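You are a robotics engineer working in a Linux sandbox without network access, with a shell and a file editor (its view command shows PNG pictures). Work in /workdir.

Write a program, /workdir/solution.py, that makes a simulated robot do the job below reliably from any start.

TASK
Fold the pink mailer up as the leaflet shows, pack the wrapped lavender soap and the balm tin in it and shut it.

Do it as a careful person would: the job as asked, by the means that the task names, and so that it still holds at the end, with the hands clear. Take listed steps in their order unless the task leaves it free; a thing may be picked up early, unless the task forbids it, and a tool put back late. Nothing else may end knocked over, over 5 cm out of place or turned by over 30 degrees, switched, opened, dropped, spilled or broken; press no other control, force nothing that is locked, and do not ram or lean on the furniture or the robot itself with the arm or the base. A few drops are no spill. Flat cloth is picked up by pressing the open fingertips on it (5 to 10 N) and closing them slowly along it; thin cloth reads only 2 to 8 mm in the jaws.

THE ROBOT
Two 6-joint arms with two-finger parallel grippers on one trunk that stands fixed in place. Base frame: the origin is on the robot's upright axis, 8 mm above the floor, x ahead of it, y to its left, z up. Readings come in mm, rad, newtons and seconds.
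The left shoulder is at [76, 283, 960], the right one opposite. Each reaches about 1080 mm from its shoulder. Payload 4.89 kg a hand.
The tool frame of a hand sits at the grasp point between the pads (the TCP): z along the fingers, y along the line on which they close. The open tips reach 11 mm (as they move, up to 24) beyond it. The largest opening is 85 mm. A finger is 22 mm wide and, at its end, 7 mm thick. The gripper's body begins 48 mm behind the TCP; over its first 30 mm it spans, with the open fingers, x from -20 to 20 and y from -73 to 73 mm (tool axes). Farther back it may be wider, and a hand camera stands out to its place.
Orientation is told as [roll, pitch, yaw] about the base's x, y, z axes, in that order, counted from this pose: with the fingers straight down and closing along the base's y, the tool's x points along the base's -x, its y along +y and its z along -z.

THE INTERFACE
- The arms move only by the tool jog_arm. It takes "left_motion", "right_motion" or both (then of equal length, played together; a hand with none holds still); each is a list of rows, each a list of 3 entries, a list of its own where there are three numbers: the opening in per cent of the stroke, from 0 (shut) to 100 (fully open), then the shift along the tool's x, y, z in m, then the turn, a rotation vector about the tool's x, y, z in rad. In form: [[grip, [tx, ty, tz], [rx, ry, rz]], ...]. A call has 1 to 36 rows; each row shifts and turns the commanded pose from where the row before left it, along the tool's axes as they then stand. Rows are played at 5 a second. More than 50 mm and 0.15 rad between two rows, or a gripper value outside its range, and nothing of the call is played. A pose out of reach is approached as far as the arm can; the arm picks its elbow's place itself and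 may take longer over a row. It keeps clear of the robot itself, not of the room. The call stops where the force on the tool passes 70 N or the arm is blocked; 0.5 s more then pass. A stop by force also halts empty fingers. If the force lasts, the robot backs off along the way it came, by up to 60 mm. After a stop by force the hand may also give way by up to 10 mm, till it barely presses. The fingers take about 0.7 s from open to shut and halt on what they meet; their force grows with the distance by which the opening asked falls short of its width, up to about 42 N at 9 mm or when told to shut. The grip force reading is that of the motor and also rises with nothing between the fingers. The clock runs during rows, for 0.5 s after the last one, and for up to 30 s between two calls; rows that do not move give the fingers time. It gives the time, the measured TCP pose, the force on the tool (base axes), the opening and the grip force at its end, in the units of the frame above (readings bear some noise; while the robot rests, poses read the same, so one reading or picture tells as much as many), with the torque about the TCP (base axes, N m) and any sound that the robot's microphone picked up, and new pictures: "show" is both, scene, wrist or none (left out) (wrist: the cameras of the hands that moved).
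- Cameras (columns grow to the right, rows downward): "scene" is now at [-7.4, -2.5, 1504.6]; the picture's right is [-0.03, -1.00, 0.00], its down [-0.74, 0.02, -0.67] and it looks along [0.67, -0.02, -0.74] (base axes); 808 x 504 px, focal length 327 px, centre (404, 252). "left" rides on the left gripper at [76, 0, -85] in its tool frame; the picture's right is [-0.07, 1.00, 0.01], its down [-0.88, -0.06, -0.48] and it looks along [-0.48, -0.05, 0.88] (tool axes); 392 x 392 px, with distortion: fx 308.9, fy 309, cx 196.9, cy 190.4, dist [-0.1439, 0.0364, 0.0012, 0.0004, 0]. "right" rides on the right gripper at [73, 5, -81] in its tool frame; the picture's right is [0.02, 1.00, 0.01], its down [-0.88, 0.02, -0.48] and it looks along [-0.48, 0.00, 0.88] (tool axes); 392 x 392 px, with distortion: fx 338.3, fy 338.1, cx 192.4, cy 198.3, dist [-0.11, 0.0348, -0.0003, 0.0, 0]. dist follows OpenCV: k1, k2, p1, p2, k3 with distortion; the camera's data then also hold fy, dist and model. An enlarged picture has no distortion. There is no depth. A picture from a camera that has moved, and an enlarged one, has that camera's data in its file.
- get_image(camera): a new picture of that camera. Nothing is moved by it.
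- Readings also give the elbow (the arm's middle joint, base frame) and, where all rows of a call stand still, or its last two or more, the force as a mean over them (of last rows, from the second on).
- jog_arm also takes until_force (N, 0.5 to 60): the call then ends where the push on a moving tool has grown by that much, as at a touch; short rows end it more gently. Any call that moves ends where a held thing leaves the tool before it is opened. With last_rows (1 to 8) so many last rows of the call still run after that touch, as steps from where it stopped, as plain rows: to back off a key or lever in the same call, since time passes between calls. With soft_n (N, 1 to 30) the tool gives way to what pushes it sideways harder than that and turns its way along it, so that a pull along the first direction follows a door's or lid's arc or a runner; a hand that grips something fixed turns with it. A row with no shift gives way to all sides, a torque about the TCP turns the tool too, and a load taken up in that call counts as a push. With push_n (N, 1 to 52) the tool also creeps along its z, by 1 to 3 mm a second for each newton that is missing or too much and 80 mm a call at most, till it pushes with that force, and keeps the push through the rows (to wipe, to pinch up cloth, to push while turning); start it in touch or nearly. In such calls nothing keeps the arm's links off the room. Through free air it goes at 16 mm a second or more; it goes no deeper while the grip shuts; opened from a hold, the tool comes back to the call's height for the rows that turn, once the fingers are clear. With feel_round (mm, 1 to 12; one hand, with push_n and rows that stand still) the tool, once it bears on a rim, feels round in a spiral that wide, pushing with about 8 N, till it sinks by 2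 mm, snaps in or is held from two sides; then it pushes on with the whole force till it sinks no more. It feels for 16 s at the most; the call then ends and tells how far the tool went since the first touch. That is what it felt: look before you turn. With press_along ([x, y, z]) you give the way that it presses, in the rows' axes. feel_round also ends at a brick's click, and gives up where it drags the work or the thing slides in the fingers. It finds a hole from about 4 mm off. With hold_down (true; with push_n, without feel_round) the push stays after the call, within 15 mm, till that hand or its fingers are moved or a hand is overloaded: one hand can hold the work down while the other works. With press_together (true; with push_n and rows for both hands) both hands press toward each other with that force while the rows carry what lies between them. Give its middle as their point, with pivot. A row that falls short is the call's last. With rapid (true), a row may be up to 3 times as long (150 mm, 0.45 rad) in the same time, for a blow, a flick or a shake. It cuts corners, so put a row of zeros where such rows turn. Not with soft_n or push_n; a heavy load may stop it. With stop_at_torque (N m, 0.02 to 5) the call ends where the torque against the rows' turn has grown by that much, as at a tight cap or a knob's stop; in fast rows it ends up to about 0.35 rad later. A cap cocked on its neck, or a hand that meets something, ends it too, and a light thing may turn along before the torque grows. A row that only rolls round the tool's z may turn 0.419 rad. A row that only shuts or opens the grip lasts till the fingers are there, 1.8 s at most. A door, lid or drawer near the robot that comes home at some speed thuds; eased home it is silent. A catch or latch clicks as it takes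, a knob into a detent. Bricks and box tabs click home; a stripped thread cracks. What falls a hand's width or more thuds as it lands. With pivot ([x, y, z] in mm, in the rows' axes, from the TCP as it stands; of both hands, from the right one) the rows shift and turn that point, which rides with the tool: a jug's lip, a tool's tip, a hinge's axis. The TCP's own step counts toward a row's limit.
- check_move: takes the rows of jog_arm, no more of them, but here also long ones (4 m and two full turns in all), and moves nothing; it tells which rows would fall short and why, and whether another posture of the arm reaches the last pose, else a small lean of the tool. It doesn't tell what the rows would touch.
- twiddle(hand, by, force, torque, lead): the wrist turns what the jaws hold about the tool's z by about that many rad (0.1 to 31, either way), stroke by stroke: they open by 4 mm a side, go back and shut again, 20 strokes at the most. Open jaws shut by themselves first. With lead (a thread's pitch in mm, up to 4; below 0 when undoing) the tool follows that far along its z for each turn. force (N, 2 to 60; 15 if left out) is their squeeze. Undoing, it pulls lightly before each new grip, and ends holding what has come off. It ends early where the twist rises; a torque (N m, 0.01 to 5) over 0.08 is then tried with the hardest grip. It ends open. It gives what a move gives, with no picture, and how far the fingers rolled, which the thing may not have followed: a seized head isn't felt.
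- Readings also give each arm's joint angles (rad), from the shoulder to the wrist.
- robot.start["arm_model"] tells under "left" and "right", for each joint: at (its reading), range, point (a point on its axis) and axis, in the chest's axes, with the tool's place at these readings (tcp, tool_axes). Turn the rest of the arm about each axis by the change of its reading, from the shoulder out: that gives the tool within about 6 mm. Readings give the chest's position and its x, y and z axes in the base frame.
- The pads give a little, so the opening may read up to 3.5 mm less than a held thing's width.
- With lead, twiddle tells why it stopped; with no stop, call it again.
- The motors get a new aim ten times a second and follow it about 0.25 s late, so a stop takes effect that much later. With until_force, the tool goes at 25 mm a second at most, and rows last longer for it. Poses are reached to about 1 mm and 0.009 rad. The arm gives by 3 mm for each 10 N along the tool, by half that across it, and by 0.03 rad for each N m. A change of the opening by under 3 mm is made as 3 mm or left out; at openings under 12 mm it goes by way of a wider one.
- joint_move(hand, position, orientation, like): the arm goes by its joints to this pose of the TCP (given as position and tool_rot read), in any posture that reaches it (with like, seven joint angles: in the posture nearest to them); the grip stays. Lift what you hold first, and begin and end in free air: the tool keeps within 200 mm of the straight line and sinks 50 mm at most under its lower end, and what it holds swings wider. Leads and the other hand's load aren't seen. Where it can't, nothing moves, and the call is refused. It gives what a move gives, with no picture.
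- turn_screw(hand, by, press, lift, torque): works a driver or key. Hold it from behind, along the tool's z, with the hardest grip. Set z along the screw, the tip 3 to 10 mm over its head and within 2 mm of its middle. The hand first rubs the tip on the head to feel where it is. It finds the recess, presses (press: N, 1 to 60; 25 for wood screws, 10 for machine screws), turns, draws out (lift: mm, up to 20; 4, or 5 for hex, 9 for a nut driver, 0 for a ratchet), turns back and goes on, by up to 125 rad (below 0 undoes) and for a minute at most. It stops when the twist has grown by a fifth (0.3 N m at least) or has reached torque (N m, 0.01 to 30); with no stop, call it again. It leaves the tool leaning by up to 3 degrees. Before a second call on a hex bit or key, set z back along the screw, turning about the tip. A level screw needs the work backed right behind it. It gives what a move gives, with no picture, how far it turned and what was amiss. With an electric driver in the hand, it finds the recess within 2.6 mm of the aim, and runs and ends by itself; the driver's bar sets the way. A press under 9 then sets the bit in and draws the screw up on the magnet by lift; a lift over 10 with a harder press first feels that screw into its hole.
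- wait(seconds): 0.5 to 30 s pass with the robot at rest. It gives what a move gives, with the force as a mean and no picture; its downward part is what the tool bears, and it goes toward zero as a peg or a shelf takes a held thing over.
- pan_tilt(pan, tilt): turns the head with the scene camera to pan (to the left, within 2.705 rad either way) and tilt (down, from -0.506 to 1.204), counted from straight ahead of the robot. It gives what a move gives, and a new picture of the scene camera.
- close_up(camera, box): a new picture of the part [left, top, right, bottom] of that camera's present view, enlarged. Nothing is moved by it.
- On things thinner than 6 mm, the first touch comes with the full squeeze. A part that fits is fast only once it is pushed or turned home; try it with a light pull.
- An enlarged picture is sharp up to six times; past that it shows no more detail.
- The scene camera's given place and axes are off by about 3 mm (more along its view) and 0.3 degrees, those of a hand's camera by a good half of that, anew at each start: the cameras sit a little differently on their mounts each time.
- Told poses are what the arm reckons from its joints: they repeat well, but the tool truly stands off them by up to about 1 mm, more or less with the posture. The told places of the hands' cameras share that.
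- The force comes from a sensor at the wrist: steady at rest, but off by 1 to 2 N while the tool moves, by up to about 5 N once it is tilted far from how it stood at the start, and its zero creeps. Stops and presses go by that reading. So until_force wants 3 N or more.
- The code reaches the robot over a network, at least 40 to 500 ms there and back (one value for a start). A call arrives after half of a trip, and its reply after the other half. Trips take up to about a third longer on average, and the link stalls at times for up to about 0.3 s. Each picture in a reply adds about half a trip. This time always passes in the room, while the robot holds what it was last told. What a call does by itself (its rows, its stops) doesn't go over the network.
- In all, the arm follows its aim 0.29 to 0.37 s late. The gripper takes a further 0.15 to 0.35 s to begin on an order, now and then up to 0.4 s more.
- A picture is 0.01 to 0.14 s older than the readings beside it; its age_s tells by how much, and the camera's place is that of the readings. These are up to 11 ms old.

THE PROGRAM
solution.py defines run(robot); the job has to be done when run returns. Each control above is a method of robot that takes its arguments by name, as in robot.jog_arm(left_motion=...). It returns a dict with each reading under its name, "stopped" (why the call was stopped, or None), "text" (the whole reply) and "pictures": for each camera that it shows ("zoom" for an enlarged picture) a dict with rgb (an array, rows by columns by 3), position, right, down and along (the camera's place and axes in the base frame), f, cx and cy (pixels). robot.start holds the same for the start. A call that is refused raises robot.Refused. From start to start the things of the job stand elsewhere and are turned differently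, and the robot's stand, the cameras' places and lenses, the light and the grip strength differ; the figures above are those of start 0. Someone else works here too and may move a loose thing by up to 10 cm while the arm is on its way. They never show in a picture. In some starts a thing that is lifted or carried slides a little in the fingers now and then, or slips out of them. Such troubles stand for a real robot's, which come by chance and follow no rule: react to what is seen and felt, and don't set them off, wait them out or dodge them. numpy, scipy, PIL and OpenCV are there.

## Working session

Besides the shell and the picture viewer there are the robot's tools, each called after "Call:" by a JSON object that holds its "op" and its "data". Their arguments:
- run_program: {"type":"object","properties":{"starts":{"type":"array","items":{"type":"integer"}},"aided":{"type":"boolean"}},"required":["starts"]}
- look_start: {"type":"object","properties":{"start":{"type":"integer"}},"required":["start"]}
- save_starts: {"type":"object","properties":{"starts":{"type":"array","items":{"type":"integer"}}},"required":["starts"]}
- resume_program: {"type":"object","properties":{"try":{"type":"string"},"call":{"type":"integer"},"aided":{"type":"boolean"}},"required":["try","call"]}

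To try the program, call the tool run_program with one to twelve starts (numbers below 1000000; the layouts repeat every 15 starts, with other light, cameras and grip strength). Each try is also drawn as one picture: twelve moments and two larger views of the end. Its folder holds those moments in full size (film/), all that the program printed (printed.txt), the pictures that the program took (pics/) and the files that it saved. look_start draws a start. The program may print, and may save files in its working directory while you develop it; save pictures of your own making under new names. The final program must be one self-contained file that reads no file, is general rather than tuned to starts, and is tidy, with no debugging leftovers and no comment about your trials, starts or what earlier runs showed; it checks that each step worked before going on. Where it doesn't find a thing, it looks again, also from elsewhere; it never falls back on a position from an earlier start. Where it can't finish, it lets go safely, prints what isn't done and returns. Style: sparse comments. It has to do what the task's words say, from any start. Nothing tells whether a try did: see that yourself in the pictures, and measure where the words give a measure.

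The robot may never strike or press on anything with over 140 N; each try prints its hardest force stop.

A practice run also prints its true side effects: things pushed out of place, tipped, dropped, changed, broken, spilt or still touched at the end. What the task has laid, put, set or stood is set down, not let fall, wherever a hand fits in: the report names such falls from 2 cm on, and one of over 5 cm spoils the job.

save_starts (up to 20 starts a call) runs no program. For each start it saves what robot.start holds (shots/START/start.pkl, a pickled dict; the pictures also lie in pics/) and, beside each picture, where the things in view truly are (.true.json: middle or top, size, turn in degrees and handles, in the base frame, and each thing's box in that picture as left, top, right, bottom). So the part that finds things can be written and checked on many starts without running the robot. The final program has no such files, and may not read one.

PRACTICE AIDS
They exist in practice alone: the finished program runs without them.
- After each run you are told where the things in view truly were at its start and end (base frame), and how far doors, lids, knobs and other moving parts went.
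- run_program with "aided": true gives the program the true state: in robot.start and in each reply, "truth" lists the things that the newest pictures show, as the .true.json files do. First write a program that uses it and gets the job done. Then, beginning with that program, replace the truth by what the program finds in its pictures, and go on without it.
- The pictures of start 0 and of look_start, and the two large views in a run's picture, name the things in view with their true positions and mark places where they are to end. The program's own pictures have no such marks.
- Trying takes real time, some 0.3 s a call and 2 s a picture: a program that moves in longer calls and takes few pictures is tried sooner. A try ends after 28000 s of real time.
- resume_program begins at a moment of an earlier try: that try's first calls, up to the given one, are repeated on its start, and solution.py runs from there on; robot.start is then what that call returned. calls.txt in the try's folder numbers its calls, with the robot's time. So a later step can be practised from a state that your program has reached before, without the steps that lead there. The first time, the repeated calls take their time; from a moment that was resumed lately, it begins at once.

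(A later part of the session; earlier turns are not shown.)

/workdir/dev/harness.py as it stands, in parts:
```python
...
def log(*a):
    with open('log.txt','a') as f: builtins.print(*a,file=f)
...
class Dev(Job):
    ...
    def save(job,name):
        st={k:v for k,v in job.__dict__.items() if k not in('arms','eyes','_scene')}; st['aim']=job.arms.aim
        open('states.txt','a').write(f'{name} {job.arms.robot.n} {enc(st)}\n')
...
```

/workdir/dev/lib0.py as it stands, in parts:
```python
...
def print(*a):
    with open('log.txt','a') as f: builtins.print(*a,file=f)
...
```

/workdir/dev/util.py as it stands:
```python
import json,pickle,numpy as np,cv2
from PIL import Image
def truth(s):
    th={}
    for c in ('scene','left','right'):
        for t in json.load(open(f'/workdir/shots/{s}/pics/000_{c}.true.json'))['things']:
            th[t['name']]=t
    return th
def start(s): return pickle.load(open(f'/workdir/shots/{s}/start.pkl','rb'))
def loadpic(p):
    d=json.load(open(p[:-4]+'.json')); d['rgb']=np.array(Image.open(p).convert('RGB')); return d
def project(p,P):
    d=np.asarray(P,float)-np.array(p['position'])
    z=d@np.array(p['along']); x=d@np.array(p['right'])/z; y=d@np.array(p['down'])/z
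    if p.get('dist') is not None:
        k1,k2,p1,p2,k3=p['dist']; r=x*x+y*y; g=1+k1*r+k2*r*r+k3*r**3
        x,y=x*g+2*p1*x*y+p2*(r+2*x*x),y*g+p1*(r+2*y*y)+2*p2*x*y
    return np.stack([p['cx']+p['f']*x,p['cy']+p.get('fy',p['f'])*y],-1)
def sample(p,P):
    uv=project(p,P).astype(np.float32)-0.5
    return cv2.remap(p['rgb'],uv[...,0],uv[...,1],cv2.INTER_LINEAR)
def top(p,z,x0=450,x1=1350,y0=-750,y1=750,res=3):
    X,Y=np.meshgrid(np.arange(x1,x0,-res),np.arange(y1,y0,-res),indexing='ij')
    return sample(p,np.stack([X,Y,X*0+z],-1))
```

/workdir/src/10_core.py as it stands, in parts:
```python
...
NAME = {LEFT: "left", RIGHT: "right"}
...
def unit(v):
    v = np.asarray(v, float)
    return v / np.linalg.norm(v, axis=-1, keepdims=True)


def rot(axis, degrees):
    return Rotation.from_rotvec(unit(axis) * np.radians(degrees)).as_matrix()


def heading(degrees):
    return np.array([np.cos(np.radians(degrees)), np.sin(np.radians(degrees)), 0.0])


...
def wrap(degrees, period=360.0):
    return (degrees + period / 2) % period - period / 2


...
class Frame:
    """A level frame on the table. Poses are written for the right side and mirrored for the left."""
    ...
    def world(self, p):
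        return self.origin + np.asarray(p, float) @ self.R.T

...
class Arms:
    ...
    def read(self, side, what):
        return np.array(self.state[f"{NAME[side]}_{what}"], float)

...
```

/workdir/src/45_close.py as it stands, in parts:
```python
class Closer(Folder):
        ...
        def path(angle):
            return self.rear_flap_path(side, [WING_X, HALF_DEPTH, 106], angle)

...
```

```bash
cd /workdir && cat > src/20_model.py <<'E'


# The mailer in its own frame: x to its right, y toward the lid, z up from the table (mm).
CARD = 3.0
HALF_DEPTH = 56.5
HEIGHT = 63.0
WALL_X = 93.4
EAR_X = 90.0
WING_X = 82.2
LID_Z = 64.9
LID = 109.3
MIDDLE = np.array([0.0, 48.0, 0.0])

# A panel turns against its parent about the line from its last corner to its first.
Panel = namedtuple("Panel", "parent corners cut")


def both_halves(right):
    return right + [(-x, y) for x, y in reversed(right)]


def cut_pattern():
    panels = {
        "floor": Panel(None, both_halves([(WALL_X, -HALF_DEPTH), (WALL_X, HALF_DEPTH)]), False),
        "front": Panel("floor", both_halves([(90, -56.5), (90, -118.6), (10, -118.6), (6, -109)])[::-1], True),
        "back": Panel("floor", both_halves([(90, 56.5), (90, 119.9)]), False),
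        "lid": Panel("back", both_halves([(82.2, 119.9), (82.2, 229.2)]), False),
        "tuck": Panel("lid", both_halves([(78, 229.2), (78, 265), (71.5, 279), (58, 285.5)]), True)}
    for side in NAME:
        for name, parent, corners, cut in (
                ("front ear", "front", [(90, -116.5), (118, -115.5), (142.5, -101.5), (142.5, -60), (90, -60)], True),
                ("back ear", "back", [(90, 60), (142.5, 60), (142.5, 101.5), (118, 115.5), (90, 116.5)], True),
                ("wing", "lid", [(82.2, 122), (95, 125), (108, 134), (122, 149), (137, 169), (137, 203.5),
                                 (82.2, 222)], True),
                ("outer", "floor", [(93.4, -58), (156.4, -58), (156.4, 58), (93.4, 58)], False),
                ("top", ("outer", side), [(156.4, -54), (163.1, -54), (163.1, 54), (156.4, 54)], False),
                ("inner", ("top", side), [(163.1, -54), (225.7, -51), (225.7, 51), (163.1, 54)], False)):
            panels[name, side] = Panel(parent, [(side * x, y) for x, y in corners][::side], cut)
    return {name: panel._replace(corners=np.array([(x, y, CARD / 2) for x, y in panel.corners]))
            for name, panel in panels.items()}


PANELS = cut_pattern()
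BLANK_AREA = sum(cv2.contourArea(panel.corners[:, :2].astype(np.float32)) for panel in PANELS.values())


def folded(angles):
    """Each panel's corners and inward normal, with the creases at these angles."""
    placed = {None: (np.eye(3), np.zeros(3))}
    for name, (parent, corners, cut) in PANELS.items():
        R, t = placed[parent]
        if angles.get(name):
            turn = rot(corners[0] - corners[-1], angles[name])
            R, t = R @ turn, t + R @ (corners[0] - turn @ corners[0])
        placed[name] = R, t
        yield corners @ R.T + t, R[:, 2], cut


def clearance(frame, point):
    """How far a point lies outside the flat blank."""
    x, y, _ = frame.local(point)
    return -max(cv2.pointPolygonTest(panel.corners[:, :2].astype(np.float32), (x, y), True)
                for panel in PANELS.values())
E
cat > src/30_see.py <<'E'


Thing = namedtuple("Thing", "centre yaw length width")
# Rough size, and the footprint for a length and width of 1.
Kind = namedtuple("Kind", "length width height footprint")
KINDS = {"soap": Kind(78, 50, 20, np.array([[1, 1, 0], [-1, 1, 0], [-1, -1, 0], [1, -1, 0]]) / 2),
         "tin": Kind(54, 54, 18, np.array([heading(a) / 2 for a in range(0, 360, 10)]))}


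def blobs(mask, least):
    count, labels, stats, _ = cv2.connectedComponentsWithStats(mask.astype(np.uint8))
    order = sorted(range(1, count), key=lambda i: -stats[i, cv2.CC_STAT_AREA])
    return [labels == i for i in order[:12] if stats[i, cv2.CC_STAT_AREA] >= least]


def outline(mask):
    contours = cv2.findContours(mask.astype(np.uint8), cv2.RETR_EXTERNAL, cv2.CHAIN_APPROX_NONE)[0]
    return np.vstack(contours)[:, 0] + 0.5


def descend(cost, values, steps):
    values, best = np.array(values, float), cost(values)
    for step in steps:
        improved = True
        while improved:
            improved = False
            for change in np.vstack([np.eye(len(values)), -np.eye(len(values))]) * step:
                while (trial := cost(values + change)) < best:
                    values, best, improved = values + change, trial, True
    return values


class View:
    """A picture without distortion, with its colours measured against the grey of the table."""

    def __init__(self, picture, offset=0.0):
        self.position = np.array(picture["position"], float) + offset
        self.axes = np.array([picture["right"], picture["down"], picture["along"]], float)
        self.f, self.centre = picture["f"], np.array([picture["cx"], picture["cy"]], float)
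        r, g, b = np.moveaxis(np.log(cv2.GaussianBlur(picture["rgb"].astype(np.float32), (0, 0), 0.9) + 5), 2, 0)
        red, blue = r - g, b - g
        plain = (g > np.percentile(g, 60) - 0.6) & (np.abs(blue - np.median(blue)) < 0.12)
        grey = plain & (red < np.percentile(red[plain], 15) + 0.1)
        self.red, self.blue = red - np.median(red[grey]), blue - np.median(blue[grey])
        self.light = np.maximum(r, b) - np.median(np.maximum(r, b)[grey])
        pink = (self.red - 0.7 * np.abs(self.blue - 0.15 * self.red) - 0.07) / 0.14
        self.pink = (255 * np.clip(pink, 0, 1)).astype(np.uint8)
        dark = ((self.light < -0.8) & (self.pink < 128)).astype(np.uint8)
        self.known = 1 - cv2.dilate(cv2.erode(dark, np.ones((9, 9))), np.ones((15, 15)))

    def pixels(self, points):
        local = (np.asarray(points) - self.position) @ self.axes.T
        return self.centre + self.f * local[..., :2] / np.maximum(local[..., 2:], 20)

    def on_level(self, pixels, z):
        rays = np.c_[(pixels - self.centre) / self.f, np.ones(len(pixels))] @ self.axes
        return self.position + rays * (z - self.position[2]) / np.minimum(rays[:, 2:], -0.01)

    def polygon(self, points):
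        return np.round((self.pixels(points) - 0.5) * 16).astype(np.int32)

    def drawn(self, frame, angles):
        """Where the mailer would show pink. Its cut edges are not pink."""
        image, eye = np.zeros_like(self.pink), frame.local(self.position)
        for corners, normal, cut in sorted(folded(angles), key=lambda p: -np.linalg.norm(p[0].mean(0) - eye)):
            half = normal * np.sign((eye - corners[0]) @ normal) * CARD / 2
            near, far = self.polygon(frame.world([corners + half, corners - half]))
            for i in range(len(corners) - 1 if cut else 0):
                cv2.fillConvexPoly(image, np.array([near[i], near[i + 1], far[i + 1], far[i]]), 0, shift=4)
            cv2.fillPoly(image, [near], 255, shift=4)
        return image

    def mismatch(self, frame, angles):
        return cv2.norm(self.drawn(frame, angles), self.pink, cv2.NORM_L1, self.known)

    def agreement(self, frame, angles):
        drawn = self.drawn(frame, angles)
        near = (cv2.dilate(drawn, np.ones((61, 61))) > 0) & (self.known > 0)
        return np.minimum(drawn, self.pink)[near].sum() / max(1, np.maximum(drawn, self.pink)[near].sum())

    def rough_blank(self):
        """The flat blank, wherever it lies. Its apparent area tells the table's height."""
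        found = []
        for blob in blobs(self.pink > 128, 600)[:3]:
            moments = cv2.moments(self.on_level(outline(blob), 0)[:, :2].astype(np.float32))
            shadow = np.array([moments["m10"], moments["m01"], 0]) / moments["m00"]
            middle = self.position + (shadow - self.position) * np.sqrt(BLANK_AREA / moments["m00"])
            frames = [Frame(middle - rot(Z, yaw) @ MIDDLE, yaw) for yaw in range(0, 360, 6)]
            found.append(self.fit_blank(min(frames, key=lambda frame: self.mismatch(frame, {}))))
        return max(found, key=lambda frame: self.agreement(frame, {}), default=None)

    def fit_blank(self, frame):
        ray = unit(frame.world(MIDDLE) - self.position)

        def moved(v):
            return Frame(frame.origin + [v[0], v[1], 0] + ray * 4 * v[3], frame.yaw + v[2] / 2)

        return moved(descend(lambda v: self.mismatch(moved(v), {}), np.zeros(4), (8, 3, 1, 0.4)))

    def fit_mailer(self, frame, angles, free=()):
        """Refines where the mailer stands on the table and how the free creases are bent."""
        angles = dict(angles)

        def state(v):
            return (Frame(frame.world([v[0], v[1], 0]), frame.yaw + v[2] / 2),
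                    {**angles, **{name: angles.get(name, 0) + by for name, by in zip(free, v[3:])}})

        for steps in (8, 3, 1), (1, 0.4):
            frame, angles = state(descend(lambda v: self.mismatch(*state(v)), np.zeros(3 + len(free)), steps))
            for name in free:
                angles[name] = min(angles[name] + np.arange(-45, 46, 3),
                                   key=lambda angle: self.mismatch(frame, {**angles, name: angle}))
        return frame, angles

    def coloured(self, kind):
        if kind == "soap":
            mask = (self.blue > 0.2) & (self.red > 0.2 * self.blue) & (self.red < 1.25 * self.blue)
        else:
            mask = (self.blue < -0.3) & (self.red > -0.05) & (self.red < -0.7 * self.blue)
        return mask & (self.light > -1.3)

    def things(self, kind, level):
        """Patches of the thing's colour that also have its shape, as (misfit, thing), best first."""
        length, width, height, footprint = KINDS[kind]
        ways = np.array([heading(a)[:2] for a in range(0, 360, 10)])
        found = []
        for blob in blobs(cv2.morphologyEx(self.coloured(kind).astype(np.uint8), cv2.MORPH_CLOSE, np.ones((7, 7))), 60):
            rim = outline(blob)
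            middle = self.on_level(np.array([rim.min(0) + rim.max(0)]) / 2, level + height / 2)[0]
            scale = (middle - self.position) @ self.axes[2] / self.f

            def thing(v):
                return Thing(np.array([v[0], v[1], level]), v[2], v[3] if length > width else v[4], v[4])

            def misfit(v):
                t = thing(v)
                foot = Frame(t.centre, t.yaw).world(footprint * [t.length, t.width, 0])
                reach = (self.pixels(np.vstack([foot, foot + Z * height])) @ ways.T).max(0)
                return (reach - (rim @ ways.T).max(0)) * scale

            fit = min((optimize.least_squares(misfit, [*middle[:2], yaw, length, width], max_nfev=15)
                       for yaw in ((0, 60, 120) if length > width else (0,))), key=lambda fit: fit.cost)
            best = thing(fit.x)
            error = np.hypot(np.sqrt(np.mean(fit.fun ** 2)), 8 * np.hypot(best.length / length - 1, best.width / width - 1))
            if error < 3:
                found.append((error, best))
        return sorted(found, key=lambda entry: entry[0])
E
cat > dev/tv.py <<'E'
import sys,glob,time; sys.path.insert(0,'/workdir/dev')
import util
from PIL import Image
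for f in sorted(glob.glob('/workdir/src/*.py'))[:3]: exec(open(f).read())
def up(p,box,k):
    l,t,r,b=box; return dict(p,rgb=cv2.resize(p['rgb'][t:b,l:r],None,fx=k,fy=k,interpolation=cv2.INTER_CUBIC),f=p['f']*k,cx=(p['cx']-l)*k,cy=(p['cy']-t)*k)
if __name__=='__main__':
  for s in range(55):
    p=util.start(s)['pictures']['scene']; T=util.truth(s); m=T['pink mailer']; t0=time.time()
    v=View(p); f=v.rough_blank(); e=f.origin-m['centre']+[0,0,1.5]; a=v.agreement(f,{})
    out=f"{s} {e.round().astype(int)} {wrap(f.yaw-m['yaw']):.1f} a={a:.2f} {time.time()-t0:.1f}s"; bad=a<.85 or np.abs(e).max()>16
    v=View(up(p,(120,100,700,420),3))
    for k,n in(('soap','wrapped lavender soap'),('tin','balm tin')):
        r=v.things(k,m['foot_top_z'][0]); d=[np.linalg.norm(t.centre[:2]-T[n]['centre'][:2]) if n in T else -1 for e,t in r]
        out+=f" | {k} "+' '.join(f"{e:.1f}:{x:.0f}" for (e,t),x in zip(r,d)); bad|=len(r)!=1 or d[0]>20
    if bad or s<3: print(out)
E
python3 dev/tv.py; ls runs/030_start13/pics | head -5
```

```text
0 [ 2 -4 -7] 0.5 a=0.95 0.1s | soap 1.3:5 | tin 1.1:5 1.4:389
1 [  6  -4 -15] -0.5 a=0.91 0.1s | soap  | tin 
2 [  5   0 -14] -0.5 a=0.90 0.1s | soap 2.3:9 | tin 
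3 [11  5 -5] 0.2 a=0.88 0.1s | soap  | tin 
4 [ 18  -5 -12] 0.0 a=0.92 0.2s | soap  | tin 
5 [ 20  -4 -14] -0.5 a=0.88 0.1s | soap  | tin 
6 [ 23  -6 -25] 0.5 a=0.80 0.1s | soap  | tin 
7 [ 16  -1 -10] 0.5 a=0.86 0.1s | soap 1.3:7 | tin 
9 [23  5 -9] 0.0 a=0.93 0.2s | soap 1.0:15 | tin 2.7:11
10 [ 43   2 -33] 0.5 a=0.73 0.1s | soap  | tin 
11 [ 8  3 -8] -0.5 a=0.88 0.1s | soap  | tin 
12 [12 -1 -6] 1.0 a=0.94 0.1s | soap 1.8:9 | tin 
13 [ 13   1 -10] 0.0 a=0.97 0.1s | soap  | tin 1.9:2
14 [ 25  -4 -11] 0.0 a=0.88 0.2s | soap 0.9:15 | tin 
15 [ 7  4 -5] 0.2 a=0.95 0.1s | soap  | tin 
16 [ 34   0 -27] -0.5 a=0.82 0.1s | soap  | tin 
17 [ 1  2 -2] -0.5 a=0.95 0.1s | soap 1.7:6 | tin 
18 [ 7  6 -2] 0.0 a=0.92 0.2s | soap  | tin 1.8:5
19 [ 19  -2 -12] 0.2 a=0.84 0.2s | soap 0.7:9 | tin 
20 [ 1  3 -2] 0.2 a=0.89 0.1s | soap 0.9:2 | tin 
21 [ 34  -5 -23] -0.5 a=0.82 0.1s | soap  | tin 
23 [15  1 -7] 0.2 a=0.90 0.1s | soap  | tin 
24 [ 17   6 -18] 1.0 a=0.92 0.1s | soap  | tin 
25 [19 -4 -2] 0.5 a=0.93 0.1s | soap  | tin 2.7:16
26 [ 11  -1 -12] -0.2 a=0.88 0.1s | soap  | tin 
27 [ 10  -4 -17] 0.0 a=0.93 0.1s | soap 2.9:4 | tin 
29 [-4  8 -1] 1.0 a=0.94 0.1s | soap 1.0:12 | tin 
30 [ 8  2 -8] 0.5 a=0.97 0.2s | soap  | tin 2.3:2
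31 [ 15   0 -10] -0.5 a=0.88 0.2s | soap  | tin 
32 [4 7 0] 0.0 a=0.94 0.1s | soap 1.3:12 | tin 
33 [ 38   9 -28] -1.0 a=0.83 0.1s | soap  | tin 
34 [ 7 -4 -5] 1.0 a=0.89 0.1s | soap  | tin 
35 [ 13  -2 -10] 0.5 a=0.89 0.1s | soap 0.9:4 | tin 
36 [ 8 -4  6] 0.0 a=0.90 0.1s | soap  | tin 2.5:14
37 [ 5 -1 -3] 0.2 a=0.89 0.1s | soap  | tin 
38 [ 14   9 -18] -0.2 a=0.93 0.2s | soap 1.1:8 | tin 
39 [16  0 -9] -0.5 a=0.93 0.1s | soap 1.3:9 | tin 
42 [ 34   2 -26] 0.0 a=0.74 0.1s | soap  | tin 
43 [ 13   3 -12] 0.0 a=0.93 0.1s | soap 1.7:1 | tin 
44 [ 15   7 -12] 0.0 a=0.93 0.2s | soap 1.1:6 | tin 
45 [-2 -1  2] 0.9 a=0.93 0.1s | soap  | tin 0.9:8
46 [11 -6 -4] -0.3 a=0.87 0.1s | soap  | tin 
47 [ 24   5 -14] 0.0 a=0.92 0.1s | soap 1.9:10 | tin 
48 [7 3 1] -0.5 a=0.91 0.2s | soap  | tin 1.9:6
50 [-4 -3  2] 0.0 a=0.89 0.1s | soap 0.9:8 | tin 
51 [ 35  -1 -27] 0.0 a=0.74 0.1s | soap  | tin 
52 [ 4 -2  4] 1.0 a=0.85 0.1s | soap 1.5:11 | tin 
53 [ 20   4 -10] 0.5 a=0.93 0.2s | soap 1.1:10 | tin 
212_scene.json
212_scene.png
213_scene.json
213_scene.png
216_scene.json
```

```bash
cd /workdir && cat > /tmp/t.py <<'E'
import sys; sys.path.insert(0,'/workdir/dev')
from tv import *
ims=[]
for s in (6,10,42,33,22,3):
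    p=util.start(s)['pictures']['scene']; T=util.truth(s); c=np.array(T['pink mailer']['centre'])
    u,w=util.project(p,c).astype(int); q=up(p,(u-160,w-55,u+160,w+45),2.4); v=View(q)
    m=np.dstack([v.pink,v.pink//2,v.pink//2]); m[v.known==0]=(0,60,0); m[v.coloured('soap')]=(80,80,255); m[v.coloured('tin')]=(255,255,0)
    ims.append(np.hstack([q['rgb'],m])); k=v.pink>100; print(s,np.median(v.red[k]).round(2),np.median(v.blue[k]).round(2))
Image.fromarray(np.vstack(ims)).save('/tmp/a.png')
E
python3 /tmp/t.py; ls runs/030_start13/pics | wc -l; cat runs/030_start13/pics/216_scene.json | head -c 600
```

```text
6 0.3 0.06
10 0.25 0.01
42 0.31 0.09
33 0.28 0.03
22 0.31 0.01
3 0.36 0.06
46
{"position": [-4.7, 0.8, 1509.0], "right": [0.0106, -0.9999, 0.0], "down": [-0.7075, -0.0075, -0.7067], "along": [0.7066, 0.0075, -0.7075], "f": 409.8, "cx": 404.0, "cy": 252.0, "age_s": 0.035}
```

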